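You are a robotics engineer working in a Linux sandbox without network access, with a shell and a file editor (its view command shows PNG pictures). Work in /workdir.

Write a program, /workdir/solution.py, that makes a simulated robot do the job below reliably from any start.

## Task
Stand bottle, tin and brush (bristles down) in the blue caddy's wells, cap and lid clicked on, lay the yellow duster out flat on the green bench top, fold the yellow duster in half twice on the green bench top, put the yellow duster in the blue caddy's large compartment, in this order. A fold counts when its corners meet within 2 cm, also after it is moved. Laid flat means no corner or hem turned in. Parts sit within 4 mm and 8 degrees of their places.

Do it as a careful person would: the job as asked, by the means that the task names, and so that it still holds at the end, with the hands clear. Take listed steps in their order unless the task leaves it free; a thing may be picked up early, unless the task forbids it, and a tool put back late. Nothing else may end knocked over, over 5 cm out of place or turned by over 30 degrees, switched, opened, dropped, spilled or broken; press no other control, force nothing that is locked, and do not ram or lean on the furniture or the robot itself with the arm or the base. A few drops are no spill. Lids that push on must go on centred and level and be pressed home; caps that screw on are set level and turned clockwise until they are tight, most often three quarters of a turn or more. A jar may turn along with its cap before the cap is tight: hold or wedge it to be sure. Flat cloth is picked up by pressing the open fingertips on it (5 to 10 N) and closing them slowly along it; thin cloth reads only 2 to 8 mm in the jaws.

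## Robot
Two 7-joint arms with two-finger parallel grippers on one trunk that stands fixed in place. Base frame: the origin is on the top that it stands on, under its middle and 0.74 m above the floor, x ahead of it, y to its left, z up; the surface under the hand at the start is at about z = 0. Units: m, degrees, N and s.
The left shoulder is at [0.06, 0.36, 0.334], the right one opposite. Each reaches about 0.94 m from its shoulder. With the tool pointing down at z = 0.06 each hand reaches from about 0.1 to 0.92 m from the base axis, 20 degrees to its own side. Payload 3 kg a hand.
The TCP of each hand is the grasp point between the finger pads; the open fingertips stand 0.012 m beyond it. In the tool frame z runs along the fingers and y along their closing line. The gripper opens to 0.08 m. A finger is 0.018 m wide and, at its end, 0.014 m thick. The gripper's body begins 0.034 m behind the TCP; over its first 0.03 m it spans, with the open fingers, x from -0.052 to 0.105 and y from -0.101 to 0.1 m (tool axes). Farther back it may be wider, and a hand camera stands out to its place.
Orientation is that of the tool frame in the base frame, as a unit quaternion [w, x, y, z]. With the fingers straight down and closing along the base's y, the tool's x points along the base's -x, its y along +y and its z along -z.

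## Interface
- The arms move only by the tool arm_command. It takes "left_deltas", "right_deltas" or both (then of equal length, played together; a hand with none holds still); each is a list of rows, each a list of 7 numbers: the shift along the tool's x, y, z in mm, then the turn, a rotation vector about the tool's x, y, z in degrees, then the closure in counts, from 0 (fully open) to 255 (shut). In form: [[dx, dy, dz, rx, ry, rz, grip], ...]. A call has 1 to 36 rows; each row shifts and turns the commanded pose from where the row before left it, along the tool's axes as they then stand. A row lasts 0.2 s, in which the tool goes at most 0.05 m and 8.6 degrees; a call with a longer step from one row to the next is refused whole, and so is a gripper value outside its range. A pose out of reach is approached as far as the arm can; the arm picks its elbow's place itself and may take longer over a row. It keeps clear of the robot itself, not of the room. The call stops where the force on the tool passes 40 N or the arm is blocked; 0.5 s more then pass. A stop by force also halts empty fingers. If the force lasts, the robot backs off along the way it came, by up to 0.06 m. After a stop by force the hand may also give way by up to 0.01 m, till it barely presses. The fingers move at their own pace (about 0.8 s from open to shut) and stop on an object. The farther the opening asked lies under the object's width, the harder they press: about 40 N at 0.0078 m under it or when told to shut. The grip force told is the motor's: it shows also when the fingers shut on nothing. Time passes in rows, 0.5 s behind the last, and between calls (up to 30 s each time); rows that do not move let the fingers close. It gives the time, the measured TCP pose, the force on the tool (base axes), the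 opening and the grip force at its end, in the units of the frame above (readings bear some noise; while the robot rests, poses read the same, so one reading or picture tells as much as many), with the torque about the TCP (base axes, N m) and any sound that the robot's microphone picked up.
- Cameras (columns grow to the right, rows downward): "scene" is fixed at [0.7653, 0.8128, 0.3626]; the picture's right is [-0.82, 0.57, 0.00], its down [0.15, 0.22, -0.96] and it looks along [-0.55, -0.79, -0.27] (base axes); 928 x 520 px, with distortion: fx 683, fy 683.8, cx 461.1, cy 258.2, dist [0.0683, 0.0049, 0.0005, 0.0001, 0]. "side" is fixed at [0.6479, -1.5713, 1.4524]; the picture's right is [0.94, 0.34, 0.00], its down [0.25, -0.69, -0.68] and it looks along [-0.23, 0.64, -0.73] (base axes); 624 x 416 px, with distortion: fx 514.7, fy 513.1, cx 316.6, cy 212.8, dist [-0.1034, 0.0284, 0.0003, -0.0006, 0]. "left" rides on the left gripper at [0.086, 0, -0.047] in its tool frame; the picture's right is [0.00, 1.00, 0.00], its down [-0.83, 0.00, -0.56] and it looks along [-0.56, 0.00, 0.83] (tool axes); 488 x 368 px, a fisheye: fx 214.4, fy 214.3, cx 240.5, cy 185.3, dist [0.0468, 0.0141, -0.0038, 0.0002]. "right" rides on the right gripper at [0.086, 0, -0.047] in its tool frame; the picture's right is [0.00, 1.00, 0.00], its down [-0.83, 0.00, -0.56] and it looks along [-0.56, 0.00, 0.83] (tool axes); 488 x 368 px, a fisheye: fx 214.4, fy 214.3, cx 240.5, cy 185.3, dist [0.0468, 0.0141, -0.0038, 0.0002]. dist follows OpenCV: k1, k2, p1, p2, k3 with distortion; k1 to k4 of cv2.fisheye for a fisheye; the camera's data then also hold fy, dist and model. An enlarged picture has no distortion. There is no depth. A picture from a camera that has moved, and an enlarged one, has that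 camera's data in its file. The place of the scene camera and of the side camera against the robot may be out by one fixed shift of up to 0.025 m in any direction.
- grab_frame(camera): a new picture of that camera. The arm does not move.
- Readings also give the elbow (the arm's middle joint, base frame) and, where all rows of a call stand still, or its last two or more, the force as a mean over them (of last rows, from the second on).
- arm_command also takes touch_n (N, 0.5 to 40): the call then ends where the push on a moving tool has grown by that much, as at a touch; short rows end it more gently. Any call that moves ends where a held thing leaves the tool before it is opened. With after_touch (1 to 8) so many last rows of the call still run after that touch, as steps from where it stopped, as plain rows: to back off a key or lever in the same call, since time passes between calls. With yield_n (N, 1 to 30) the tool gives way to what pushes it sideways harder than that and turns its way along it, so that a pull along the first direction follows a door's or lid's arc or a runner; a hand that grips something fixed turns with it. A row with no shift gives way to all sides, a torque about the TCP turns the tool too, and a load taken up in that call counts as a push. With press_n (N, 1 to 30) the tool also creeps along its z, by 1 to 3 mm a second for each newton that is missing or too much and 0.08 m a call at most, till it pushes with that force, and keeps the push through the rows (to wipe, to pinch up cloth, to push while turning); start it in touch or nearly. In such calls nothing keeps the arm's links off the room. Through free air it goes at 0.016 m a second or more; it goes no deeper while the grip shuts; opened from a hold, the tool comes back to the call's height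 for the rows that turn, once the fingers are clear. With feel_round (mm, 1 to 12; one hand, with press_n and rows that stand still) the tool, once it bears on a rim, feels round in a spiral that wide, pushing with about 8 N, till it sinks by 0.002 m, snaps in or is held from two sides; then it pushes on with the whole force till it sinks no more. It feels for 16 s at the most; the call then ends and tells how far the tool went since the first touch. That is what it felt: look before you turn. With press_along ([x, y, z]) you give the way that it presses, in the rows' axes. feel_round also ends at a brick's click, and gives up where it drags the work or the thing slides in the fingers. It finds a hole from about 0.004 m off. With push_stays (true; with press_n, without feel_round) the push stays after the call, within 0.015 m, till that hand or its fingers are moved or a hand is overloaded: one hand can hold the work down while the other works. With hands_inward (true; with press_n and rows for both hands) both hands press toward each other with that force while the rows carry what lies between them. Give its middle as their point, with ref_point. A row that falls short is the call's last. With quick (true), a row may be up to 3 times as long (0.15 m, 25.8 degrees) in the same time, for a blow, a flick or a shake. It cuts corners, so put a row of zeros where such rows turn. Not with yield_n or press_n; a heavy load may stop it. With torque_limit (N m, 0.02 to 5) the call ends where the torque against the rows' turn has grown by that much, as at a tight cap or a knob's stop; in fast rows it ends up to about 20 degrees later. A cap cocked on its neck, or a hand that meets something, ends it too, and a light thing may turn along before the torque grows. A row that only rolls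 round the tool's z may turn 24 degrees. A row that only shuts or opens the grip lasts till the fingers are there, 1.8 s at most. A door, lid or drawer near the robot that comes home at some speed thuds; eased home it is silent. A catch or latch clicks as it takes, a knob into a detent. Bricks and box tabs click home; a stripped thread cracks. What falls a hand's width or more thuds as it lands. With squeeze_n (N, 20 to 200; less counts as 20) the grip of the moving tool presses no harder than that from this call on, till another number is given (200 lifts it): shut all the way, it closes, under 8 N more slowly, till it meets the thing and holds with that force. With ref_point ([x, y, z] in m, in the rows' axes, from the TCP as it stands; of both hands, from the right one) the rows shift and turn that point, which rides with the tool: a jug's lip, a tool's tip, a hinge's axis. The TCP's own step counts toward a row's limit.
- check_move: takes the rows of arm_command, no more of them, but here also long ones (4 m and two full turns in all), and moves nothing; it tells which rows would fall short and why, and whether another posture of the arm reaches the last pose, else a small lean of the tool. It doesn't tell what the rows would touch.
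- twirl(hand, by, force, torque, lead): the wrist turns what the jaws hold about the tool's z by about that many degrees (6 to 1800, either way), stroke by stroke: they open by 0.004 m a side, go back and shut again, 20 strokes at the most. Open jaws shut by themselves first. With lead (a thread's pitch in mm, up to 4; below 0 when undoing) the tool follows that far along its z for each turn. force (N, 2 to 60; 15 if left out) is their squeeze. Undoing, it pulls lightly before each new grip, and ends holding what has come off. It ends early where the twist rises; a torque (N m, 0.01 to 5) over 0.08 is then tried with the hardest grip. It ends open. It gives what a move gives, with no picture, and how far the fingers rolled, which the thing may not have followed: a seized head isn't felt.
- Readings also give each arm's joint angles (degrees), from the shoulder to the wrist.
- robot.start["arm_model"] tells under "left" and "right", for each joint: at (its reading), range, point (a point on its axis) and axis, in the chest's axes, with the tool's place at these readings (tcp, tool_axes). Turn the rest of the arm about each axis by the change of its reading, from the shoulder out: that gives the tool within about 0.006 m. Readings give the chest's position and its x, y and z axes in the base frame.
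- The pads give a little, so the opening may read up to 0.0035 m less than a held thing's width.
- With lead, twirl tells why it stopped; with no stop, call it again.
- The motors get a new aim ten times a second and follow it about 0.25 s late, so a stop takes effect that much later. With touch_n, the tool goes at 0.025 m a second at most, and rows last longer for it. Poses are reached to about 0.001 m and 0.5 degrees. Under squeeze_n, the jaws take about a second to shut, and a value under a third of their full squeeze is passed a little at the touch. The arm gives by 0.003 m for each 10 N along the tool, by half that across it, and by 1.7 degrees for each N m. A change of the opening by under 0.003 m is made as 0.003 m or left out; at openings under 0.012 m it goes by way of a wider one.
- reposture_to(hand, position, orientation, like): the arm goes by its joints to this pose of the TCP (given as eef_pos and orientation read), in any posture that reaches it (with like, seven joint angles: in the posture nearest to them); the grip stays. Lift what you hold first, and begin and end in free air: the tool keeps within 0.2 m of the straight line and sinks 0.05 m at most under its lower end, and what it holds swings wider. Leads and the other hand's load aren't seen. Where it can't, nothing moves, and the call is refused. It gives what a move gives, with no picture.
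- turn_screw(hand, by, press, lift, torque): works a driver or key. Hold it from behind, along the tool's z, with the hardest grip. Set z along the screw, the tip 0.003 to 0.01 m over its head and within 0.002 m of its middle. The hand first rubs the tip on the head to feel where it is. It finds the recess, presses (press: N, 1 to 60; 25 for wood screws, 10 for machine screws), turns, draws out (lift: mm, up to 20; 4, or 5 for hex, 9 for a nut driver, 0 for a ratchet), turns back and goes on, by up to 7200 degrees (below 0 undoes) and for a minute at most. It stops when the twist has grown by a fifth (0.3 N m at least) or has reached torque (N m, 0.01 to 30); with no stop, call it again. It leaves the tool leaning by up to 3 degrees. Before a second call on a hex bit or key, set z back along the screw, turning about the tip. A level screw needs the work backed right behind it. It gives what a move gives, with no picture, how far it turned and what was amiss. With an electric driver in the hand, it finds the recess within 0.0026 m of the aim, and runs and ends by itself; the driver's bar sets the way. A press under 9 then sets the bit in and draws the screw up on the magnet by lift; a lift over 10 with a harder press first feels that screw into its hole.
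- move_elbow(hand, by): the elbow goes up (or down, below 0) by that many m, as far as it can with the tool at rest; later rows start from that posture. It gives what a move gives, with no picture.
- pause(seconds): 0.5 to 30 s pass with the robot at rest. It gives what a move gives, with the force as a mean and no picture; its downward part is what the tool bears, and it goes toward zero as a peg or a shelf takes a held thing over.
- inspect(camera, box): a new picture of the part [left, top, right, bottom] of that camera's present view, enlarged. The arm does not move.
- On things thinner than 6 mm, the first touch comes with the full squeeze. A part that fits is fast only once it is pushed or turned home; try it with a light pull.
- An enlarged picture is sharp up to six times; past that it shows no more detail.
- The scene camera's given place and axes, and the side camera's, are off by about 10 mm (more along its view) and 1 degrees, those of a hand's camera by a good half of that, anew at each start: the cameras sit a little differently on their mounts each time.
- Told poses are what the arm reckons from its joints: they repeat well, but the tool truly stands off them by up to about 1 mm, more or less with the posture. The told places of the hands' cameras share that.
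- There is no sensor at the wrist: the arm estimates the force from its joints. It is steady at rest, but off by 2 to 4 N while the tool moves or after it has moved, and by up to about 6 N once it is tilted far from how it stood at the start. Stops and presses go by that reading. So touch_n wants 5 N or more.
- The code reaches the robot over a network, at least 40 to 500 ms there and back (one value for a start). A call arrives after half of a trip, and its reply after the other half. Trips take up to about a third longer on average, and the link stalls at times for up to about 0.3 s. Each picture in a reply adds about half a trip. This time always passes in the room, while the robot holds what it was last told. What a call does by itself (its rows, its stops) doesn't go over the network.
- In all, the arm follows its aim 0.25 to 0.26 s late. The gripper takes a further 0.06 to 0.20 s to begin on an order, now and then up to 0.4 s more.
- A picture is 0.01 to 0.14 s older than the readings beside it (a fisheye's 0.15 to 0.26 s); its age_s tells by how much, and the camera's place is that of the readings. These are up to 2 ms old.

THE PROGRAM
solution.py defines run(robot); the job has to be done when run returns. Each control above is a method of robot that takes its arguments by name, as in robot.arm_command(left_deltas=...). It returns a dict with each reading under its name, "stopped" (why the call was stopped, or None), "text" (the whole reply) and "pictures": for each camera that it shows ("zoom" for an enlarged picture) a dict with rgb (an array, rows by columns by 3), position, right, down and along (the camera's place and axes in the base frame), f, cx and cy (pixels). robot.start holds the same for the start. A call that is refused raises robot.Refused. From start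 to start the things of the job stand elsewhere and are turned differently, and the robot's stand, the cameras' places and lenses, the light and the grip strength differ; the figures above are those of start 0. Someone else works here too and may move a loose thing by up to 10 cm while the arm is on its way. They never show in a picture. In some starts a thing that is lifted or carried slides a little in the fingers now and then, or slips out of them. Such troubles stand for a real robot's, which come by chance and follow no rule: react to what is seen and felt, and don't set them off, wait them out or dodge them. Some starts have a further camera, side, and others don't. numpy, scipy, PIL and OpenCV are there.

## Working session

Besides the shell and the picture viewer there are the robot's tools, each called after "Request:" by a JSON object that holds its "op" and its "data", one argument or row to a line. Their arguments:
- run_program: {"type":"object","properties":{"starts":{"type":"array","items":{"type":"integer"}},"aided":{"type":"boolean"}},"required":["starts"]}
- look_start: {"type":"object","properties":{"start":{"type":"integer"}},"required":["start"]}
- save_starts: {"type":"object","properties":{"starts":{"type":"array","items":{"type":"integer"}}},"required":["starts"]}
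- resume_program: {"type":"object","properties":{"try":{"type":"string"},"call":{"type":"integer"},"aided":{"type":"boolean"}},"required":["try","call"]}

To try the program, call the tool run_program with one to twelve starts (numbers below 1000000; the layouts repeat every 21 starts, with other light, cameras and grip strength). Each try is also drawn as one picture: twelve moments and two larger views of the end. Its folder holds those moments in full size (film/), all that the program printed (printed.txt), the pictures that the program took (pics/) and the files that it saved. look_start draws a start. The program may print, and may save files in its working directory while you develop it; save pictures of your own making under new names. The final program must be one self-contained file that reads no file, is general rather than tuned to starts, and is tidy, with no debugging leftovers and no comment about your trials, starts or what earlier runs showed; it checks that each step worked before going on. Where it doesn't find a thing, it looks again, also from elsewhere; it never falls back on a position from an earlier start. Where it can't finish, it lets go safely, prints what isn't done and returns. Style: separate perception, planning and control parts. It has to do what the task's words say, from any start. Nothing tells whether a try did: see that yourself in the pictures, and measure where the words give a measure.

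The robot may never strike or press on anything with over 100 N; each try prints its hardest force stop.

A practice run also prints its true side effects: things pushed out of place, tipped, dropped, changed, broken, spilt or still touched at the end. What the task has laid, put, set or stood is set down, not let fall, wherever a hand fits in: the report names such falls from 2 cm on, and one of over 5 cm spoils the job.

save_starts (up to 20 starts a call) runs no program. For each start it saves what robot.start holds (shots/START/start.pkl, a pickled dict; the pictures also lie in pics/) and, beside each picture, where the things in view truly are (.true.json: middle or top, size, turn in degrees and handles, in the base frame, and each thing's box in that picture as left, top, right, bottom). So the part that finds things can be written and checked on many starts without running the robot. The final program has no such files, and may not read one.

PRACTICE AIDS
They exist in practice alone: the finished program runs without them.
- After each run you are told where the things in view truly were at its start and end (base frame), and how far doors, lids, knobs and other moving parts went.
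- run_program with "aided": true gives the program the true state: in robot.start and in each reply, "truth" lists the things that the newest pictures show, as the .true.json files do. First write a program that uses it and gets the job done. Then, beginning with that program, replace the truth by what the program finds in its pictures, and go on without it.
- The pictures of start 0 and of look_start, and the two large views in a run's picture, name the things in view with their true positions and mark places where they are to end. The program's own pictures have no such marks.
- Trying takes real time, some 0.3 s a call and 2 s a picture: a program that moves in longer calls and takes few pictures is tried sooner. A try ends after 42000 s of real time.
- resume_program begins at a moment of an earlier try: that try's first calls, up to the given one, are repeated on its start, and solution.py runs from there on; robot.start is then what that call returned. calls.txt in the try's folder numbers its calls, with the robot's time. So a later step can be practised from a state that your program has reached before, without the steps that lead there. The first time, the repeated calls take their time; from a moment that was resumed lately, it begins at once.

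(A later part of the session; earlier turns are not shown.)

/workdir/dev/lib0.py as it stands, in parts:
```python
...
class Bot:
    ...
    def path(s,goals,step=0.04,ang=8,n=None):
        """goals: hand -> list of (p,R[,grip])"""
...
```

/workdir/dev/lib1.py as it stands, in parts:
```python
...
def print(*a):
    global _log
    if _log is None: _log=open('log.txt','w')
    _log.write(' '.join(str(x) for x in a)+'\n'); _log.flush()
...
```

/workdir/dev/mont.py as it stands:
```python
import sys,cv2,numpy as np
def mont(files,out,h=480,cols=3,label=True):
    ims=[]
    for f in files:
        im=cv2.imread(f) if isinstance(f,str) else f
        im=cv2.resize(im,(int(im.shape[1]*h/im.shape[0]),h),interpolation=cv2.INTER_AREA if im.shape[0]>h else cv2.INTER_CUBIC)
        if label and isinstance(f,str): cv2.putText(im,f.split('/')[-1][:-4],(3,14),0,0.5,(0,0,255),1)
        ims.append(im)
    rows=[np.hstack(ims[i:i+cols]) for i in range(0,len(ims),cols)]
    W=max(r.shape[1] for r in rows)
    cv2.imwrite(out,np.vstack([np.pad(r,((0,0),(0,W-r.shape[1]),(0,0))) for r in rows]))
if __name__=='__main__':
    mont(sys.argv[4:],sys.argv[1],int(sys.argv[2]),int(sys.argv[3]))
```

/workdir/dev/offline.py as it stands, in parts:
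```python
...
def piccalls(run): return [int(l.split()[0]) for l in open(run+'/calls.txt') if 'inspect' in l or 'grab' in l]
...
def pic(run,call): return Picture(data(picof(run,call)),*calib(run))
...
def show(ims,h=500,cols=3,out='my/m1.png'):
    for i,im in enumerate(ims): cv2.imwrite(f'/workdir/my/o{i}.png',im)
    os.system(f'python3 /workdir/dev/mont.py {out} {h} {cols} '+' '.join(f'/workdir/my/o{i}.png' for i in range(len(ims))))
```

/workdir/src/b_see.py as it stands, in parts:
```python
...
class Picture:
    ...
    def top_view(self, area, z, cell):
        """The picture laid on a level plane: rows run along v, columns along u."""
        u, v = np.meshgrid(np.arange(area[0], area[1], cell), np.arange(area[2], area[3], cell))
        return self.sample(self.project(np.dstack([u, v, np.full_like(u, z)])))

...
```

```bash
cd /workdir; for r in 017_start1 021_start1 022_start1 ; do echo "== $r"; sed -n '/^def run/,$p' runs/$r/solution.py; grep "cloth\|pairs\|sides" runs/$r/log.txt | cut -c1-200; done; grep "cloth\|pairs" runs/018_start1/log.txt | tail -3;  python3 dev/mont.py my/a.jpg 300 5 $(ls runs/017_start1/pics/*.png | grep -v 000_) $(ls runs/021_start1/pics/*.png | grep -v 000_) $(ls runs/022_start1/pics/*.png | tail -6)
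```

```text
== 017_start1
def run(robot):
    b=Bot(robot)
    C=b.zoom([0.28,0.25,0.02],0.22,'0'); sq(C)
    e=C[3,:2]-C[1,:2]; e/=np.linalg.norm(e)
    p=C[3,:2]-0.04*e
    b.go(left=[dict(p=[*p,0.05],psi=0,gap=0),dict(z=0.02)],right=[dict(p=[.42,.14,.15],psi=180,pitch=0,gap=0),{}])
    b.go(left=[dict(z=0.012),dict(p=p+0.03*e)],step=0.01); b.st('drag',['left'])
    C=b.zoom([0.28,0.25,0.02],0.22,'drag'); sq(C)
    q=C[1,:2]+0.045*e; p=p+0.03*e
    b.go(right=[dict(p=[*q,0.03])])
    b.go(right=[dict(z=0.012),dict(p=q-0.05*e)],step=0.007); b.st('stroke')
    b.go(left=dict(z=0.05),right=dict(z=0.05))
    C=b.zoom([0.28,0.25,0.02],0.22,'d13'); sq(C)
    e=C[0,:2]-C[2,:2]; e/=np.linalg.norm(e)
    p=C[2,:2]+0.05*e; q=C[0,:2]-0.05*e
    b.go(left=[dict(p=[*p,0.05]),dict(z=0.02)],right=[dict(p=[*q,0.05]),dict(z=0.02)])
    b.go(left=[dict(z=0.012),dict(p=p-0.055*e)],right=[dict(z=0.012),dict(p=q+0.055*e)],step=0.007); b.st('stroke')
    b.go(left=dict(z=0.05),right=dict(z=0.05))
    b.go(left=dict(p=[0.1,0.38,0.2]),right=b.viewpose(0.28,0.25,180),hold=2)
    b.grab('right','flat'); sq(b.zoom([0.28,0.25,0.02],0.22,'flat')); b.st()
0 cloth [[0.445, 0.382, 0.001], [0.413, 0.109, 0.001], [0.134, 0.107, 0.006], [0.165, 0.392, 0.007]] {'top_z': 0.019, 'lies_open': 0.96}
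   sides [0.275 0.279 0.286 0.28 ] diag [0.415 0.376]
drag cloth [[0.437, 0.395, 0.001], [0.4, 0.113, 0.001], [0.118, 0.127, 0.007], [0.149, 0.415, 0.012]] {'top_z': 0.014, 'lies_open': 0.98}
   sides [0.284 0.282 0.29  0.289] diag [0.417 0.393]
d13 cloth [[0.438, 0.364, 0.001], [0.429, 0.081, 0.001], [0.149, 0.115, 0.007], [0.16, 0.396, 0.006]] {'top_z': 0.011, 'lies_open': 0.91}
   sides [0.283 0.282 0.281 0.28 ] diag [0.381 0.414]
flat cloth [[0.475, 0.39, 0.001], [0.43, 0.11, 0.001], [0.156, 0.114, 0.001], [0.188, 0.4, 0.007]] {'top_z': 0.012, 'lies_open': 0.91}
flat cloth [[0.475, 0.39, 0.001], [0.43, 0.11, 0.001], [0.156, 0.114, 0.001], [0.188, 0.4, 0.007]] {'top_z': 0.012, 'lies_open': 0.91}
   sides [0.284 0.274 0.288 0.287] diag [0.422 0.378]
== 021_start1
def run(robot):
    b=Bot(robot)
    e=dirv(-4.7); f=dirv(85.3); m=np.array([.2755,.232])
    pr=m+0.014*f; pl=m+0.122*f
    b.go(right=dict(p=[.36,.14,0.15]))
    b.go(left=dict(p=[*(pl+0.08*f),0.12],psi=-94.7,gap=0.07),right=dict(p=[*(pr-0.08*f),0.10],psi=85.3,pitch=0,gap=0.07)); b.st()
    for a,c in((-10,0),(-20,0),(-10,-10),(-20,-10),(-20,-20)):
        t=chk(b,left=dict(p=[*pl,0.03],pitch=a),right=dict(p=[*pr,0.03],pitch=c)); print(a,c,t[:200].replace('\n',' '))
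        if 'every row is in reach' in t: break
    b.go(left=dict(p=[*pl,0.05],pitch=a),right=dict(p=[*pr,0.05],pitch=c)); b.st()
    pinch2(b,['left'],press=10,z0=0.017); b.zoom([0.28,0.3,0.03],0.17,'l'); b.grab('right')
    b.go(left=dict(dz=0.02)); b.grab('right')
    pinch2(b,['right'],press=10,z0=0.017); b.zoom([0.28,0.3,0.03],0.17,'r'); b.grab('right')
    def path(P,**kw): b.go(left=[dict(p=[*(pl+e*d),z]) for d,z in P],right=[dict(p=[*(pr+e*d),z]) for d,z in P],**kw)
    path([(0,0.06),(-0.05,0.15),(-0.10,0.15)],step=0.03,hold=2); b.st('hang')
    spread(b.zoom([0.16,0.3,0.08],0.2,'hang'))
    path([(-0.08,0.115),(-0.02,0.09),(0.10,0.035),(0.13,0.024)],step=0.02); b.st('laid')
    spread(b.zoom([0.33,0.3,0.02],0.17,'laid'))
    b.go(left=[dict(gap=0.04),dict(dz=0.08,dv=0.02)],right=[dict(gap=0.04),dict(dz=0.08)])
    b.go(left=dict(p=[0.1,0.52,0.25]))
    b.go(right=b.viewpose(0.33,0.26,90,z=0.28),hold=2)
    b.grab('right','flat'); spread(b.zoom([0.33,0.3,0.02],0.17,'flat')); b.st()
l cloth [[0.417, 0.255, 0.017], [0.412, 0.24, 0.007], [0.139, 0.263, 0.013], [0.144, 0.266, 0.001]] {'top_z': 0.03, 'lies_open': 0.44}
 cloth [[0.417, 0.255, 0.017], [0.412, 0.24, 0.007], [0.139, 0.263, 0.013], [0.144, 0.266, 0.001]] {'top_z': 0.03, 'lies_open': 0.44}
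 cloth [[0.412, 0.257, 0.018], [0.409, 0.242, 0.007], [0.141, 0.264, 0.013], [0.146, 0.267, 0.001]] {'top_z': 0.048, 'lies_open': 0.43}
r cloth [[0.392, 0.233, 0.007], [0.376, 0.228, 0.001], [0.161, 0.247, 0.008], [0.166, 0.252, 0.001]] {'top_z': 0.048, 'lies_open': 0.37}
 cloth [[0.392, 0.233, 0.007], [0.376, 0.228, 0.001], [0.161, 0.247, 0.008], [0.166, 0.252, 0.001]] {'top_z': 0.048, 'lies_open': 0.37}
hang cloth [[0.171, 0.242, 0.015], [0.165, 0.235, 0.039], [0.146, 0.241, 0.019], [0.164, 0.249, 0.016]] {'top_z': 0.165, 'lies_open': 0.07}
   pairs [(1, 0, 26), (2, 0, 25), (2, 1, 28), (3, 0, 10), (3, 1, 27), (3, 2, 20)]
laid cloth [[0.291, 0.225, 0.001], [0.325, 0.213, 0.011], [0.288, 0.225, 0.018], [0.291, 0.23, 0.002]] {'top_z': 0.041, 'lies_open': 0.23}
   pairs [(1, 0, 37), (2, 0, 17), (2, 1, 39), (3, 0, 5), (3, 1, 39), (3, 2, 17)]
flat cloth [[0.291, 0.226, 0.001], [0.323, 0.213, 0.011], [0.289, 0.226, 0.019], [0.289, 0.23, 0.003]] {'top_z': 0.026, 'lies_open': 0.27}
flat cloth [[0.291, 0.226, 0.001], [0.323, 0.213, 0.011], [0.289, 0.226, 0.019], [0.289, 0.23, 0.003]] {'top_z': 0.026, 'lies_open': 0.27}
   pairs [(1, 0, 36), (2, 0, 18), (2, 1, 37), (3, 0, 5), (3, 1, 39), (3, 2, 17)]
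== 022_start1
def run(robot):
    b=Bot(robot)
    r=robot.grab_frame(camera='right'); K=touv(b.thing('yellow duster',r)['corners']); print(K)
    K=K[np.argsort(-K[:,0])][:2,:2]; K=K[np.argsort(K[:,1])]
    f=unit(K[1]-K[0]); e=np.array([f[1],-f[0]]); p=K[0]+0.055*f-0.010*e
    b.go(right=dict(p=[*p,0.05],psi=ang(f),pitch=0,gap=0.04)); b.st()
    b.go(right=dict(z=0.02)); b.zoom([0.38,0.3,0.02],0.12,'above')
    pinch2(b,['right'],press=7,z0=None); spread(b.zoom([0.38,0.3,0.02],0.12,'shut')); b.grab('right')
    b.go(right=[dict(z=0.06,du=-0.01),dict(z=0.17,du=-0.03),dict(p=[0.47,0.265,0.165],psi=90)],step=0.03,hold=2); b.st('hang',['right'])
    spread(b.zoom([0.47,0.28,0.08],0.2,'hang'))
    b.go(right=[dict(u=u,z=z) for u,z in((0.49,0.135),(0.56,0.12),(0.66,0.04),(0.68,0.026))],step=0.02); b.st('laid',['right'])
    spread(b.zoom([0.62,0.28,0.02],0.17,'laid'))
    b.go(right=[dict(gap=0.03,du=0.008),dict(dz=0.1)])
    b.go(right=b.viewpose(0.62,0.26,90,z=0.28),hold=2)
    b.grab('right','flat'); spread(b.zoom([0.62,0.28,0.02],0.17,'flat')); b.st()
above cloth [[0.291, 0.226, 0.001], [0.323, 0.213, 0.011], [0.289, 0.226, 0.019], [0.289, 0.23, 0.003]] {'top_z': 0.026, 'lies_open': 0.27}
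shut cloth [[0.303, 0.223, 0.001], [0.33, 0.211, 0.008], [0.306, 0.221, 0.019], [0.302, 0.227, 0.003]] {'top_z': 0.028, 'lies_open': 0.25}
   pairs [(1, 0, 31), (2, 0, 18), (2, 1, 28), (3, 0, 4), (3, 1, 33), (3, 2, 17)]
 cloth [[0.303, 0.223, 0.001], [0.33, 0.211, 0.008], [0.306, 0.221, 0.019], [0.302, 0.227, 0.003]] {'top_z': 0.028, 'lies_open': 0.25}
hang cloth [[0.479, 0.205, 0.017], [0.48, 0.213, 0.022], [0.448, 0.197, 0.027], [0.47, 0.211, 0.019]] {'top_z': 0.163, 'lies_open': 0.08}
   pairs [(1, 0, 9), (2, 0, 34), (2, 1, 36), (3, 0, 11), (3, 1, 10), (3, 2, 28)]
laid cloth [[0.549, 0.21, 0.005], [0.558, 0.209, 0.006], [0.55, 0.206, 0.022], [0.549, 0.212, 0.008]] {'top_z': 0.026, 'lies_open': 0.25}
   pairs [(1, 0, 9), (2, 0, 17), (2, 1, 18), (3, 0, 4), (3, 1, 10), (3, 2, 15)]
flat cloth [[0.549, 0.21, 0.005], [0.558, 0.209, 0.006], [0.55, 0.206, 0.021], [0.549, 0.212, 0.008]] {'top_z': 0.021, 'lies_open': 0.26}
flat cloth [[0.549, 0.21, 0.005], [0.558, 0.209, 0.006], [0.55, 0.206, 0.021], [0.549, 0.212, 0.008]] {'top_z': 0.021, 'lies_open': 0.26}
   pairs [(1, 0, 9), (2, 0, 16), (2, 1, 17), (3, 0, 4), (3, 1, 10), (3, 2, 14)]
laid cloth [[0.425, 0.231, 0.017], [0.416, 0.217, 0.008], [0.128, 0.238, 0.012], [0.134, 0.243, 0.001]] {'top_z': 0.02, 'lies_open': 0.48}
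flat cloth [[0.424, 0.229, 0.017], [0.416, 0.216, 0.007], [0.128, 0.238, 0.011], [0.134, 0.243, 0.001]] {'top_z': 0.017, 'lies_open': 0.5}
flat cloth [[0.424, 0.229, 0.017], [0.416, 0.216, 0.007], [0.128, 0.238, 0.011], [0.134, 0.243, 0.001]] {'top_z': 0.017, 'lies_open': 0.5}
```

View /workdir/my/a.jpg

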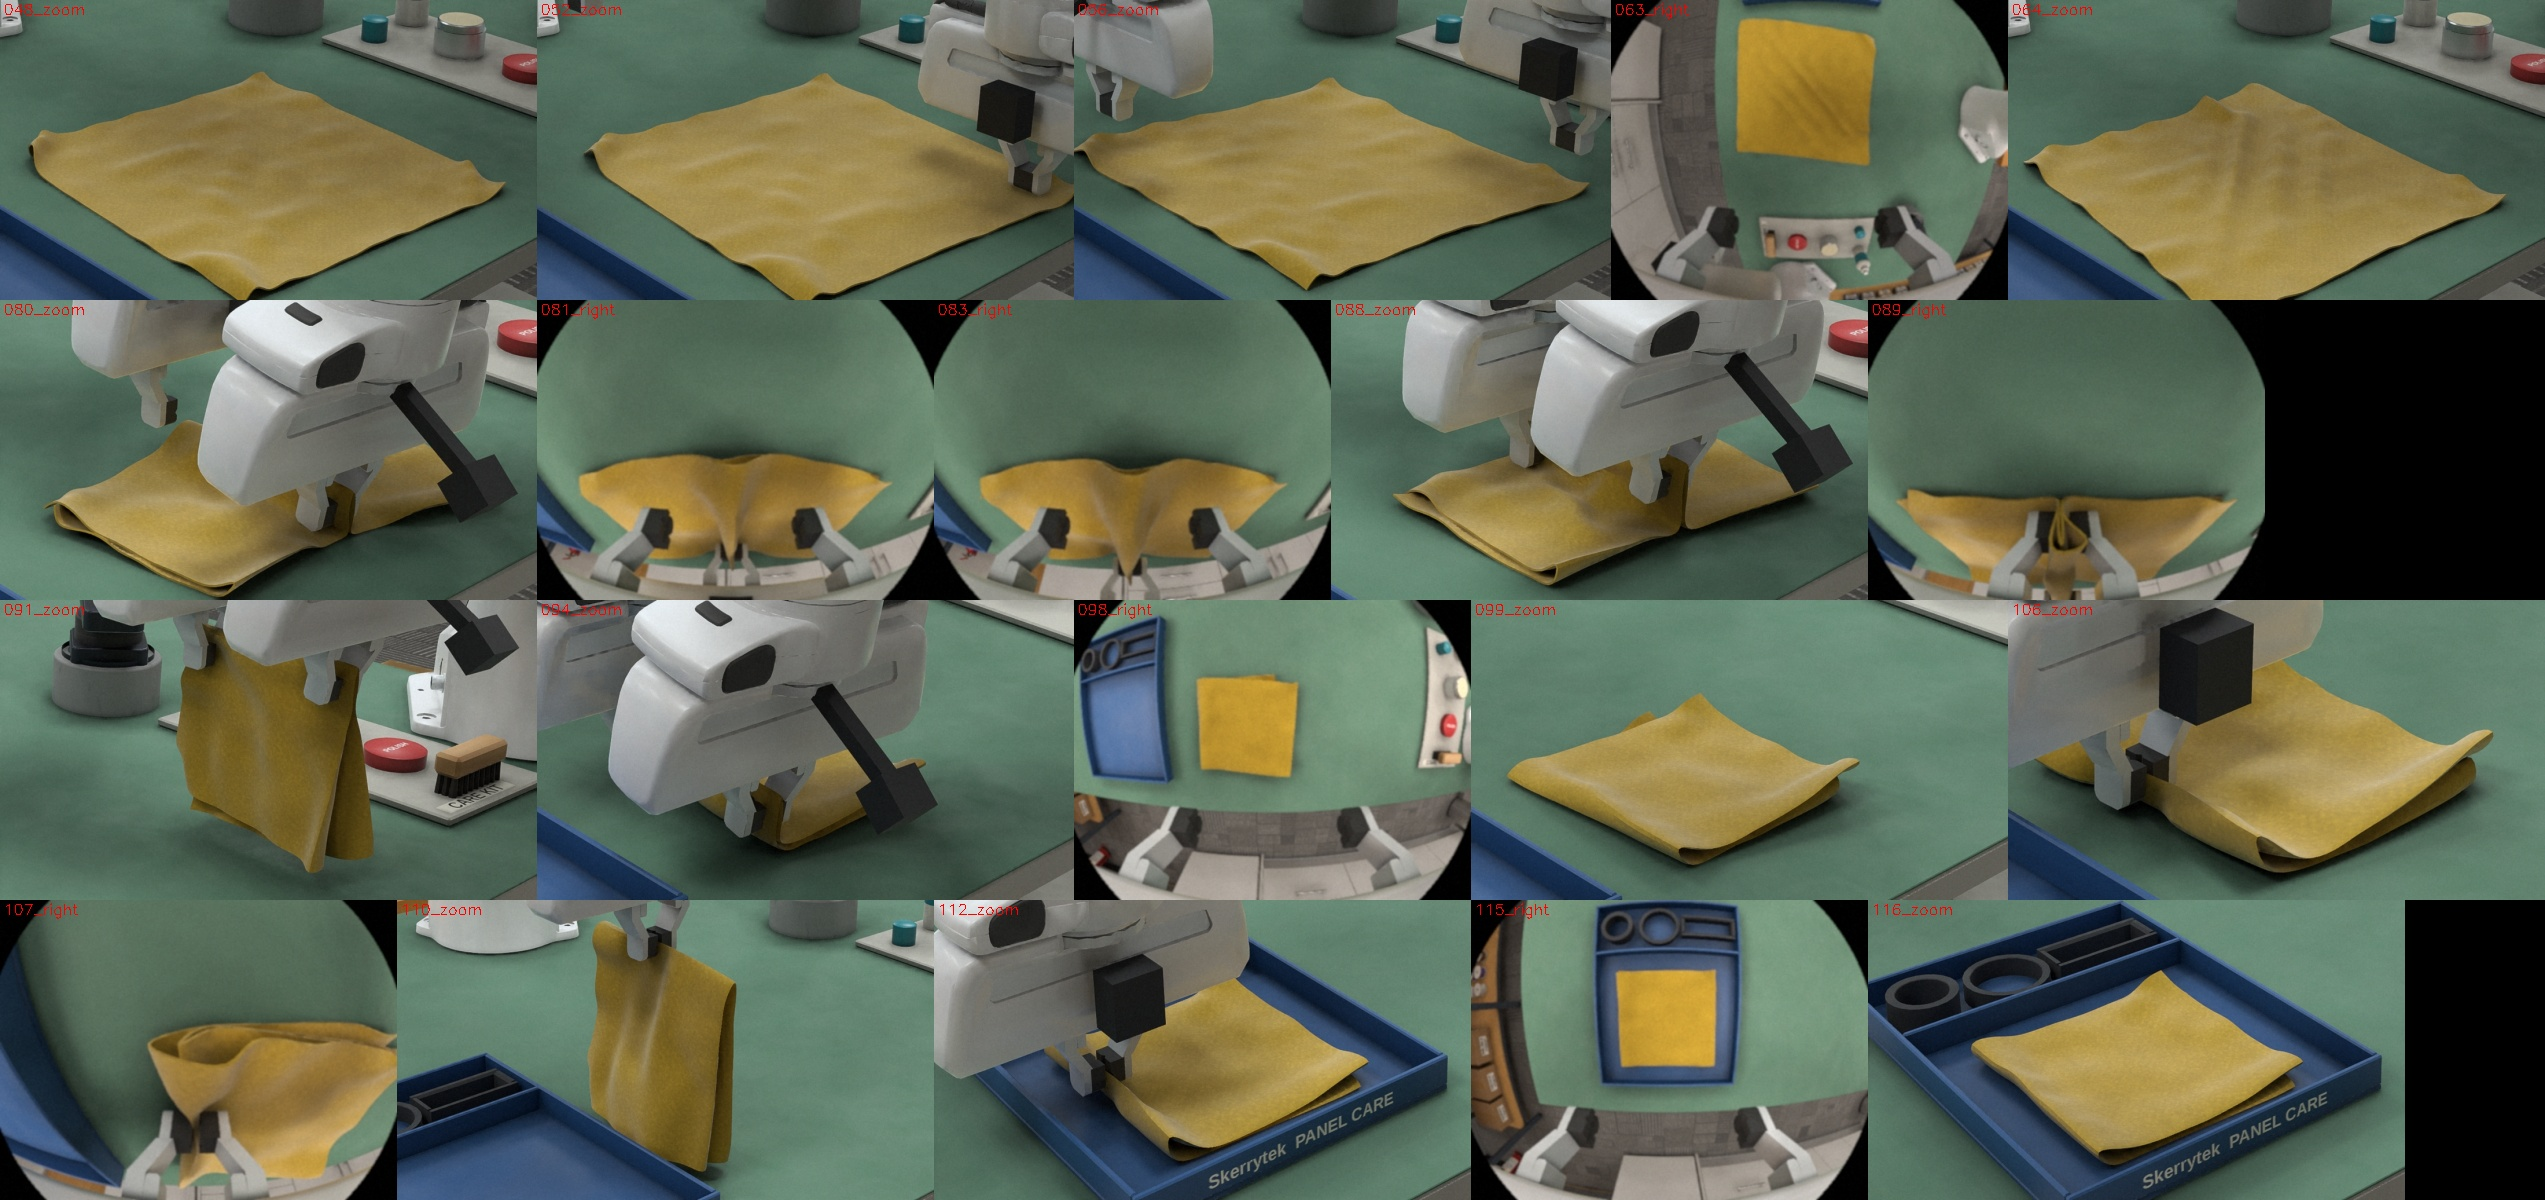

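```bash
cd /workdir; for r in 005_start1 006_start2 007_start1 008_start1 009_start1 009_start7 010_start7; do echo "== $r $(ls runs/$r/pics/*.png | grep -v 000_ | xargs -n1 basename | tr '\n' ' ')"; grep "cloth" runs/$r/log.txt | cut -c1-170; done 2>/dev/null | head -60; cat > dev/b1.py <<'E'
exec(open('/workdir/dev/offline.py').read())
ims=[]
for run in('runs/028_start3','runs/028_start4'):
    q=pic(run,piccalls(run)[0]); print(q.origin)
    ims.append(q.top_view((.1,.42,.08,.40),0.003,0.0005)[::-1,:,::-1].astype(np.uint8))
ims.append(cv2.resize(cv2.imread('shots/1/pics/000_scene.png' if os.path.exists('shots/1/pics/000_scene.png') else 'start0/pics/000_scene.png'),None,fx=1,fy=1))
show(ims,640,3)
E
python3 dev/b1.py
```

```text
== 005_start1 008_right.png 010_right.png 012_zoom.png 
== 006_start2 013_zoom.png 016_scene.png 018_scene.png 024_right.png 
 cloth uv [[0.284, 0.412, 0.158], [0.204, 0.376, 0.055], [0.334, 0.399, 0.146], [0.317, 0.394, 0.352]] {'centre': [0.466, 0.089, 0.229], 'top_z': 0.39, 'lies_open': 0.15}
 cloth uv [[0.291, 0.223, 0.001], [0.235, 0.32, 0.013], [0.344, 0.192, 0.001], [0.304, 0.071, 0.015]] {'centre': [0.319, -0.064, 0.014], 'top_z': 0.037, 'lies_open': 0.31
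 cloth uv [[0.291, 0.223, 0.001], [0.235, 0.322, 0.011], [0.343, 0.192, 0.001], [0.31, 0.044, 0.001]] {'centre': [0.319, -0.061, 0.013], 'top_z': 0.038, 'lies_open': 0.32
== 007_start1 008_right.png 011_right.png 018_left.png 021_zoom.png 
 cloth uv [[0.322, 0.148, 0.001], [0.218, 0.187, 0.001], [0.221, 0.206, 0.013], [0.343, 0.308, 0.001]] {'centre': [0.354, -0.015, 0.019], 'top_z': 0.068, 'lies_open': 0.2
 cloth uv [[0.303, 0.125, 0.001], [0.204, 0.194, 0.001], [0.214, 0.208, 0.014], [0.344, 0.31, 0.001]] {'centre': [0.348, -0.014, 0.017], 'top_z': 0.066, 'lies_open': 0.26
 cloth uv [[0.176, 0.108, 0.092], [0.17, 0.024, 0.001], [0.167, 0.143, 0.082], [0.182, 0.142, 0.287]] {'centre': [0.19, -0.062, 0.167], 'top_z': 0.327, 'lies_open': 0.15}
== 008_start1 011_zoom.png 013_zoom.png 018_zoom.png 020_zoom.png 024_zoom.png 027_zoom.png 
 cloth uv [[0.322, 0.148, 0.001], [0.218, 0.187, 0.001], [0.221, 0.206, 0.013], [0.343, 0.308, 0.001]] {'centre': [0.354, -0.015, 0.019], 'top_z': 0.068, 'lies_open': 0.2
hang cloth uv [[0.134, 0.228, 0.156], [0.2, 0.268, 0.048], [0.091, 0.227, 0.16], [0.103, 0.254, 0.353]] {'centre': [0.284, 0.07, 0.23], 'top_z': 0.391, 'lies_open': 0.15}
laid cloth uv [[0.281, 0.295, 0.006], [0.221, 0.279, 0.011], [0.354, 0.268, 0.017], [0.439, 0.248, 0.028]] {'centre': [0.458, -0.071, 0.01], 'top_z': 0.039, 'lies_open': 
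hang cloth uv [[0.091, 0.256, 0.154], [0.089, 0.212, 0.054], [0.139, 0.296, 0.16], [0.154, 0.253, 0.353]] {'centre': [0.247, 0.097, 0.23], 'top_z': 0.393, 'lies_open': 0.
laid cloth uv [[0.246, 0.26, 0.015], [0.174, 0.225, 0.005], [0.337, 0.291, 0.001], [0.489, 0.266, 0.001]] {'centre': [0.387, -0.054, 0.016], 'top_z': 0.049, 'lies_open': 
hang cloth uv [[0.141, 0.236, 0.153], [0.184, 0.255, 0.048], [0.119, 0.25, 0.142], [0.098, 0.245, 0.366]] {'centre': [0.281, 0.07, 0.227], 'top_z': 0.392, 'lies_open': 0.
laid cloth uv [[0.281, 0.264, 0.002], [0.216, 0.269, 0.009], [0.274, 0.241, 0.002], [0.439, 0.245, 0.028]] {'centre': [0.435, -0.082, 0.009], 'top_z': 0.041, 'lies_open':
== 009_start1 011_right.png 
 cloth [[0.322, 0.148, 0.001], [0.218, 0.187, 0.001], [0.221, 0.206, 0.013], [0.343, 0.308, 0.001]] {'top_z': 0.068, 'lies_open': 0.25}
laid cloth [[0.333, 0.199, 0.014], [0.381, 0.254, 0.001], [0.267, 0.322, 0.003], [0.11, 0.252, 0.026]] {'top_z': 0.038, 'lies_open': 0.47}
== 009_start7 012_right.png 
 cloth [[0.322, 0.148, 0.001], [0.218, 0.187, 0.001], [0.221, 0.206, 0.013], [0.343, 0.308, 0.001]] {'top_z': 0.068, 'lies_open': 0.25}
laid cloth [[0.366, 0.2, 0.011], [0.392, 0.285, 0.002], [0.274, 0.255, 0.001], [0.111, 0.252, 0.027]] {'top_z': 0.043, 'lies_open': 0.55}
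== 010_start7 009_right.png 
 cloth [[0.322, 0.148, 0.001], [0.218, 0.187, 0.001], [0.221, 0.206, 0.013], [0.343, 0.308, 0.001]] {'top_z': 0.068, 'lies_open': 0.25}
held cloth [[0.303, 0.196, 0.043], [0.218, 0.192, 0.001], [0.219, 0.243, 0.034], [0.269, 0.361, 0.116]] {'top_z': 0.124, 'lies_open': 0.36}
[0.3976 0.1932 0.438 ]
[0.4021 0.1988 0.4273]
```

View /workdir/my/m1.png

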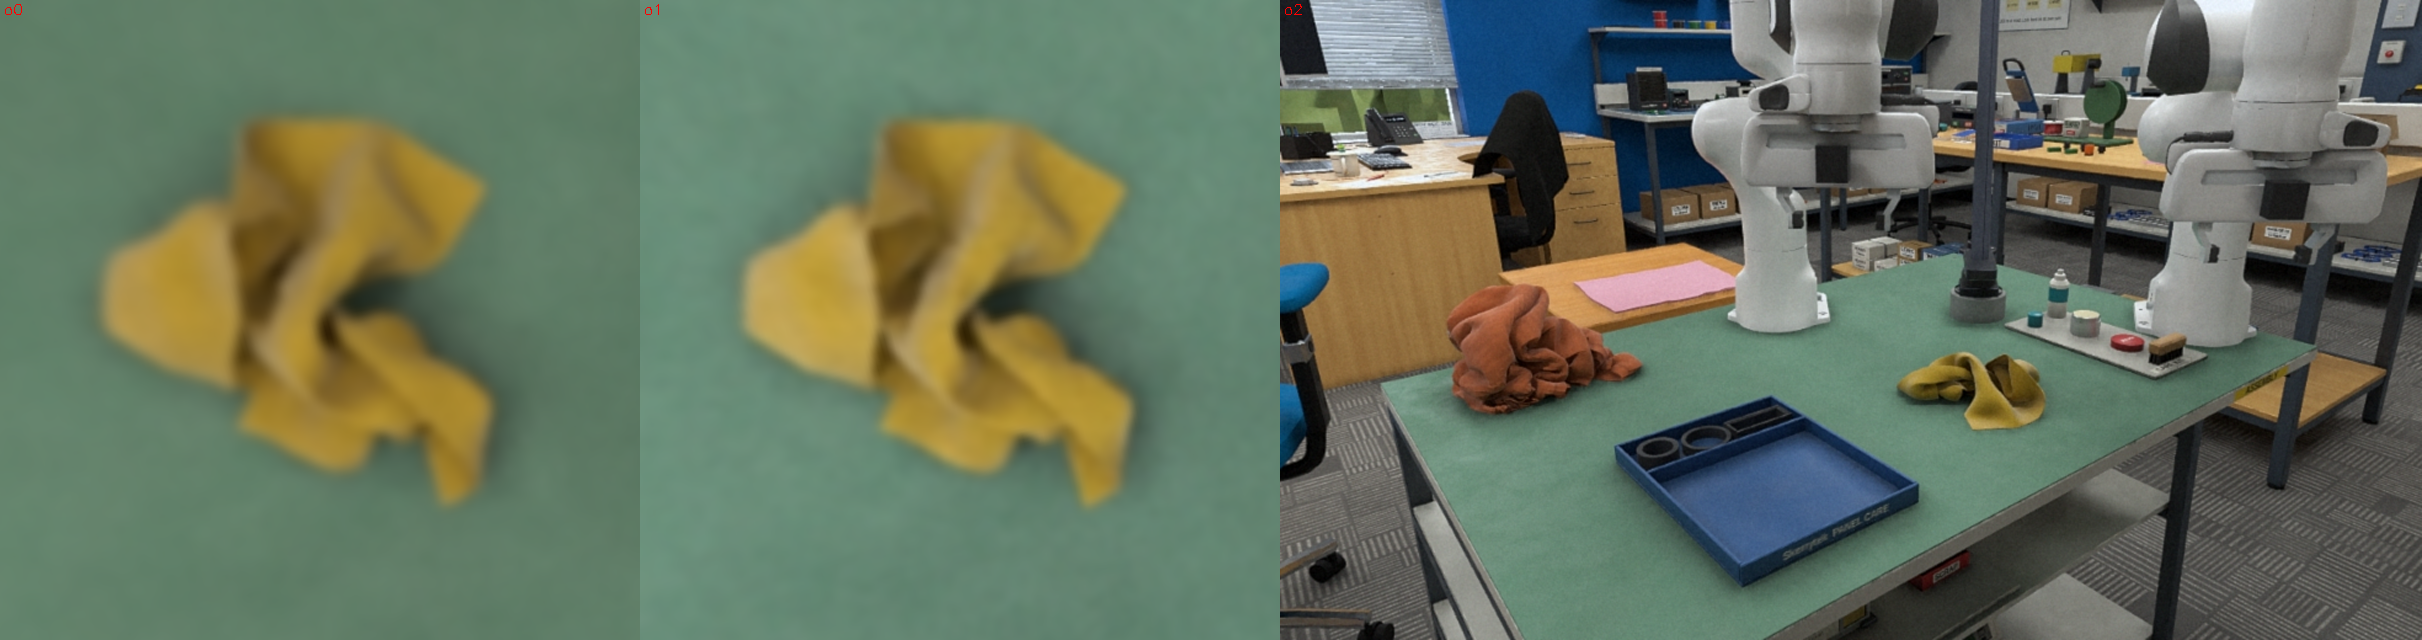

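```bash
cd /workdir; for r in 015_start1 016_start1 018_start1; do echo "== $r"; sed -n '/^def run/,$p' runs/$r/solution.py | cut -c1-220; grep "cloth\|pairs\|sides" runs/$r/log.txt | cut -c1-150; done;  python3 dev/mont.py my/a.jpg 330 5 $(ls runs/015_start1/pics/*.png | tail -5) $(ls runs/016_start1/pics/*.png | tail -7) $(ls runs/018_start1/pics/*.png | head -2)
```

```text
== 015_start1
def run(robot):
    b=Bot(robot)
    b.go(left=[dict(p=[.175,.20,0.10],psi=0,gap=0.0),dict(z=0.02)],right=[dict(p=[.395,.22,0.10],psi=180,pitch=0,gap=0.0),dict(z=0.02)]); b.st('above')
    b.go(left=dict(z=0.014),right=dict(z=0.0155),n=2); b.st('press'); b.cloth()
    b.go(left=dict(du=0.02,dv=0.015,z=0.014),right=dict(du=0.02,z=0.0155),step=0.005); b.st('slid')
    b.zoom([0.28,0.25,0.02],0.22,'slid')
    b.go(left=[dict(dz=0.05),dict(p=[0.1,0.38,0.2])],right=[dict(dz=0.05),dict(p=[0.30,0.26,0.08],psi=90,gap=0.04)]); b.st()
    b.zoom([0.28,0.25,0.02],0.22,'off')
    b.pinch(['right'],z0=0.018)
    b.zoom([0.28,0.25,0.02],0.22,'pinch')
    b.go(right=[dict(z=0.06),dict(z=0.17,du=-0.07)],step=0.03,hold=2); b.st('hang')
    b.zoom([0.24,0.26,0.08],0.22,'hang')
    b.go(right=[dict(z=0.135,du=0.02),dict(z=0.04,du=0.09),dict(z=0.022,du=0.03)],step=0.015); b.st('laid')
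    b.zoom([0.28,0.25,0.02],0.22,'laid')
    b.go(right=[dict(gap=0.04),dict(dz=0.06)])
    b.go(right=b.viewpose(0.28,0.25,180),hold=2)
    b.grab('right','flat'); b.zoom([0.28,0.25,0.02],0.22,'flat'); b.st()
 cloth [[0.44, 0.188, 0.003], [0.412, 0.192, 0.002], [0.146, 0.173, 0.001], [0.177, 0.192, 0.001]] {'top_z': 0.019, 'lies_open': 0.49}
slid cloth [[0.449, 0.187, 0.001], [0.422, 0.192, 0.002], [0.165, 0.187, 0.001], [0.198, 0.206, 0.001]] {'top_z': 0.02, 'lies_open': 0.48}
off cloth [[0.448, 0.187, 0.003], [0.421, 0.191, 0.003], [0.16, 0.185, 0.005], [0.195, 0.205, 0.001]] {'top_z': 0.021, 'lies_open': 0.49}
pinch cloth [[0.443, 0.189, 0.005], [0.417, 0.192, 0.003], [0.169, 0.187, 0.004], [0.195, 0.205, 0.001]] {'top_z': 0.022, 'lies_open': 0.44}
hang cloth [[0.343, 0.326, 0.007], [0.255, 0.192, 0.027], [0.233, 0.186, 0.018], [0.187, 0.214, 0.001]] {'top_z': 0.169, 'lies_open': 0.22}
laid cloth [[0.345, 0.328, 0.005], [0.283, 0.202, 0.022], [0.24, 0.187, 0.012], [0.185, 0.249, 0.001]] {'top_z': 0.058, 'lies_open': 0.29}
flat cloth [[0.345, 0.328, 0.004], [0.282, 0.202, 0.022], [0.238, 0.187, 0.011], [0.185, 0.249, 0.001]] {'top_z': 0.048, 'lies_open': 0.3}
flat cloth [[0.345, 0.328, 0.004], [0.282, 0.202, 0.022], [0.238, 0.187, 0.011], [0.185, 0.249, 0.001]] {'top_z': 0.048, 'lies_open': 0.3}
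== 016_start1
def run(robot):
    b=Bot(robot)
    b.go(left=dict(p=[0.05,0.45,0.22]),right=dict(p=[0.295,0.25,0.05],psi=90,pitch=0,gap=0.08)); b.st()
    b.go(right=dict(z=0.016),step=0.02)
    b.go(right={},n=3,press_n=10); b.st('press',['right'])
    b.go(right=dict(gap=0.05,dv=0.001),n=4,press_n=10); b.st('half',['right'])
    b.zoom([0.28,0.25,0.02],0.17,'half'); b.grab('right')
    b.go(right=dict(gap=0.015,dv=-0.002),n=4,press_n=10); b.st('half',['right'])
    b.zoom([0.28,0.25,0.02],0.17,'half'); b.grab('right')
    b.go(right=dict(gap=0.0),n=1); b.st('shut',['right'])
    b.go(right=[dict(z=0.06),dict(z=0.17,du=-0.07)],step=0.03,hold=2); b.st('hang',['right'])
    b.zoom([0.24,0.26,0.08],0.22,'hang')
    b.go(right=[dict(z=0.135,du=0.02),dict(z=0.04,du=0.09),dict(z=0.022,du=0.03)],step=0.015); b.st('laid',['right'])
    b.go(right=[dict(gap=0.04),dict(dz=0.06)])
    b.go(right=b.viewpose(0.28,0.25,90),hold=2)
    b.grab('right','flat'); b.zoom([0.28,0.25,0.02],0.22,'flat'); b.st()
half cloth [[0.426, 0.191, 0.006], [0.4, 0.194, 0.005], [0.164, 0.173, 0.006], [0.186, 0.192, 0.001]] {'top_z': 0.028, 'lies_open': 0.44}
 cloth [[0.426, 0.191, 0.006], [0.4, 0.194, 0.005], [0.164, 0.173, 0.006], [0.186, 0.192, 0.001]] {'top_z': 0.028, 'lies_open': 0.44}
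half cloth [[0.409, 0.192, 0.006], [0.383, 0.195, 0.006], [0.183, 0.17, 0.003], [0.198, 0.19, 0.001]] {'top_z': 0.035, 'lies_open': 0.38}
 cloth [[0.409, 0.192, 0.006], [0.383, 0.195, 0.006], [0.183, 0.17, 0.003], [0.198, 0.19, 0.001]] {'top_z': 0.035, 'lies_open': 0.38}
hang cloth [[0.227, 0.189, 0.033], [0.226, 0.192, 0.065], [0.194, 0.173, 0.039], [0.212, 0.197, 0.038]] {'top_z': 0.186, 'lies_open': 0.09}
flat cloth [[0.278, 0.193, 0.001], [0.32, 0.204, 0.008], [0.247, 0.171, 0.001], [0.25, 0.199, 0.001]] {'top_z': 0.044, 'lies_open': 0.25}
flat cloth [[0.278, 0.193, 0.001], [0.32, 0.204, 0.008], [0.247, 0.171, 0.001], [0.25, 0.199, 0.001]] {'top_z': 0.044, 'lies_open': 0.25}
== 018_start1
def run(robot):
    b=Bot(robot)
    C=b.zoom([0.28,0.25,0.02],0.22,'0'); sq(C)
    e=unit(C[3,:2]-C[1,:2]); q=C[1,:2]+0.025*e
    b.go(left=dict(z=0.012),right=[dict(p=[*q,0.03])])
    b.go(right=[dict(z=0.012),dict(p=q-0.01*e)],step=0.007); b.st('stroke')
    b.go(left=dict(z=0.05,gap=0.04),right=dict(z=0.05,gap=0.04))
    C=b.zoom([0.28,0.25,0.02],0.22,'d13'); sq(C)
    ml=(C[2,:2]+C[3,:2])/2; mr=(C[0,:2]+C[1,:2])/2; a=ang(mr-ml); e=dirv(a); f=dirv(a+90)
    pl=ml+0.02*e; pr=mr-0.02*e
    b.go(left=[dict(p=[*pl,0.05],psi=a),dict(z=0.016)],right=[dict(p=[*pr,0.05],psi=180+a),dict(z=0.016)]); b.st('above')
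    pinch2(b,['left','right'],z0=None); b.cloth()
    def path(P,**kw): b.go(left=[dict(p=[*(pl+f*d-e*0.002),z]) for d,z in P],right=[dict(p=[*(pr+f*d+e*0.002),z]) for d,z in P],**kw)
    path([(0,0.06),(-0.06,0.16),(-0.12,0.16)],step=0.03,hold=2); b.st('hang')
    b.zoom([0.28,0.15,0.08],0.22,'hang')
    path([(-0.10,0.13),(-0.05,0.105),(0.07,0.03),(0.10,0.018)],step=0.02); b.st('laid')
    b.zoom([0.28,0.25,0.02],0.22,'laid')
    b.go(left=[dict(gap=0.04),dict(dz=0.06)],right=[dict(gap=0.04),dict(dz=0.06)])
    b.go(left=dict(p=[0.1,0.38,0.2]),right=b.viewpose(0.28,0.25,180),hold=2)
    b.grab('right','flat'); b.zoom([0.28,0.25,0.02],0.22,'flat'); b.st()
0 cloth [[0.437, 0.395, 0.001], [0.4, 0.113, 0.001], [0.118, 0.127, 0.007], [0.149, 0.415, 0.012]] {'top_z': 0.014, 'lies_open': 0.98}
   sides [0.284 0.282 0.29  0.289] diag [0.417 0.393]
d13 cloth [[0.438, 0.392, 0.001], [0.404, 0.1, 0.001], [0.116, 0.127, 0.007], [0.151, 0.415, 0.008]] {'top_z': 0.009, 'lies_open': 0.99}
   sides [0.295 0.289 0.29  0.288] diag [0.417 0.404]
 cloth [[0.438, 0.377, 0.001], [0.407, 0.117, 0.001], [0.117, 0.141, 0.006], [0.148, 0.398, 0.008]] {'top_z': 0.017, 'lies_open': 0.89}
hang cloth [[0.411, 0.122, 0.013], [0.406, 0.12, 0.015], [0.117, 0.136, 0.015], [0.127, 0.156, 0.02]] {'top_z': 0.162, 'lies_open': 0.08}
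laid cloth [[0.425, 0.231, 0.017], [0.416, 0.217, 0.008], [0.128, 0.238, 0.012], [0.134, 0.243, 0.001]] {'top_z': 0.02, 'lies_open': 0.48}
flat cloth [[0.424, 0.229, 0.017], [0.416, 0.216, 0.007], [0.128, 0.238, 0.011], [0.134, 0.243, 0.001]] {'top_z': 0.017, 'lies_open': 0.5}
flat cloth [[0.424, 0.229, 0.017], [0.416, 0.216, 0.007], [0.128, 0.238, 0.011], [0.134, 0.243, 0.001]] {'top_z': 0.017, 'lies_open': 0.5}
```

View /workdir/my/a.jpg

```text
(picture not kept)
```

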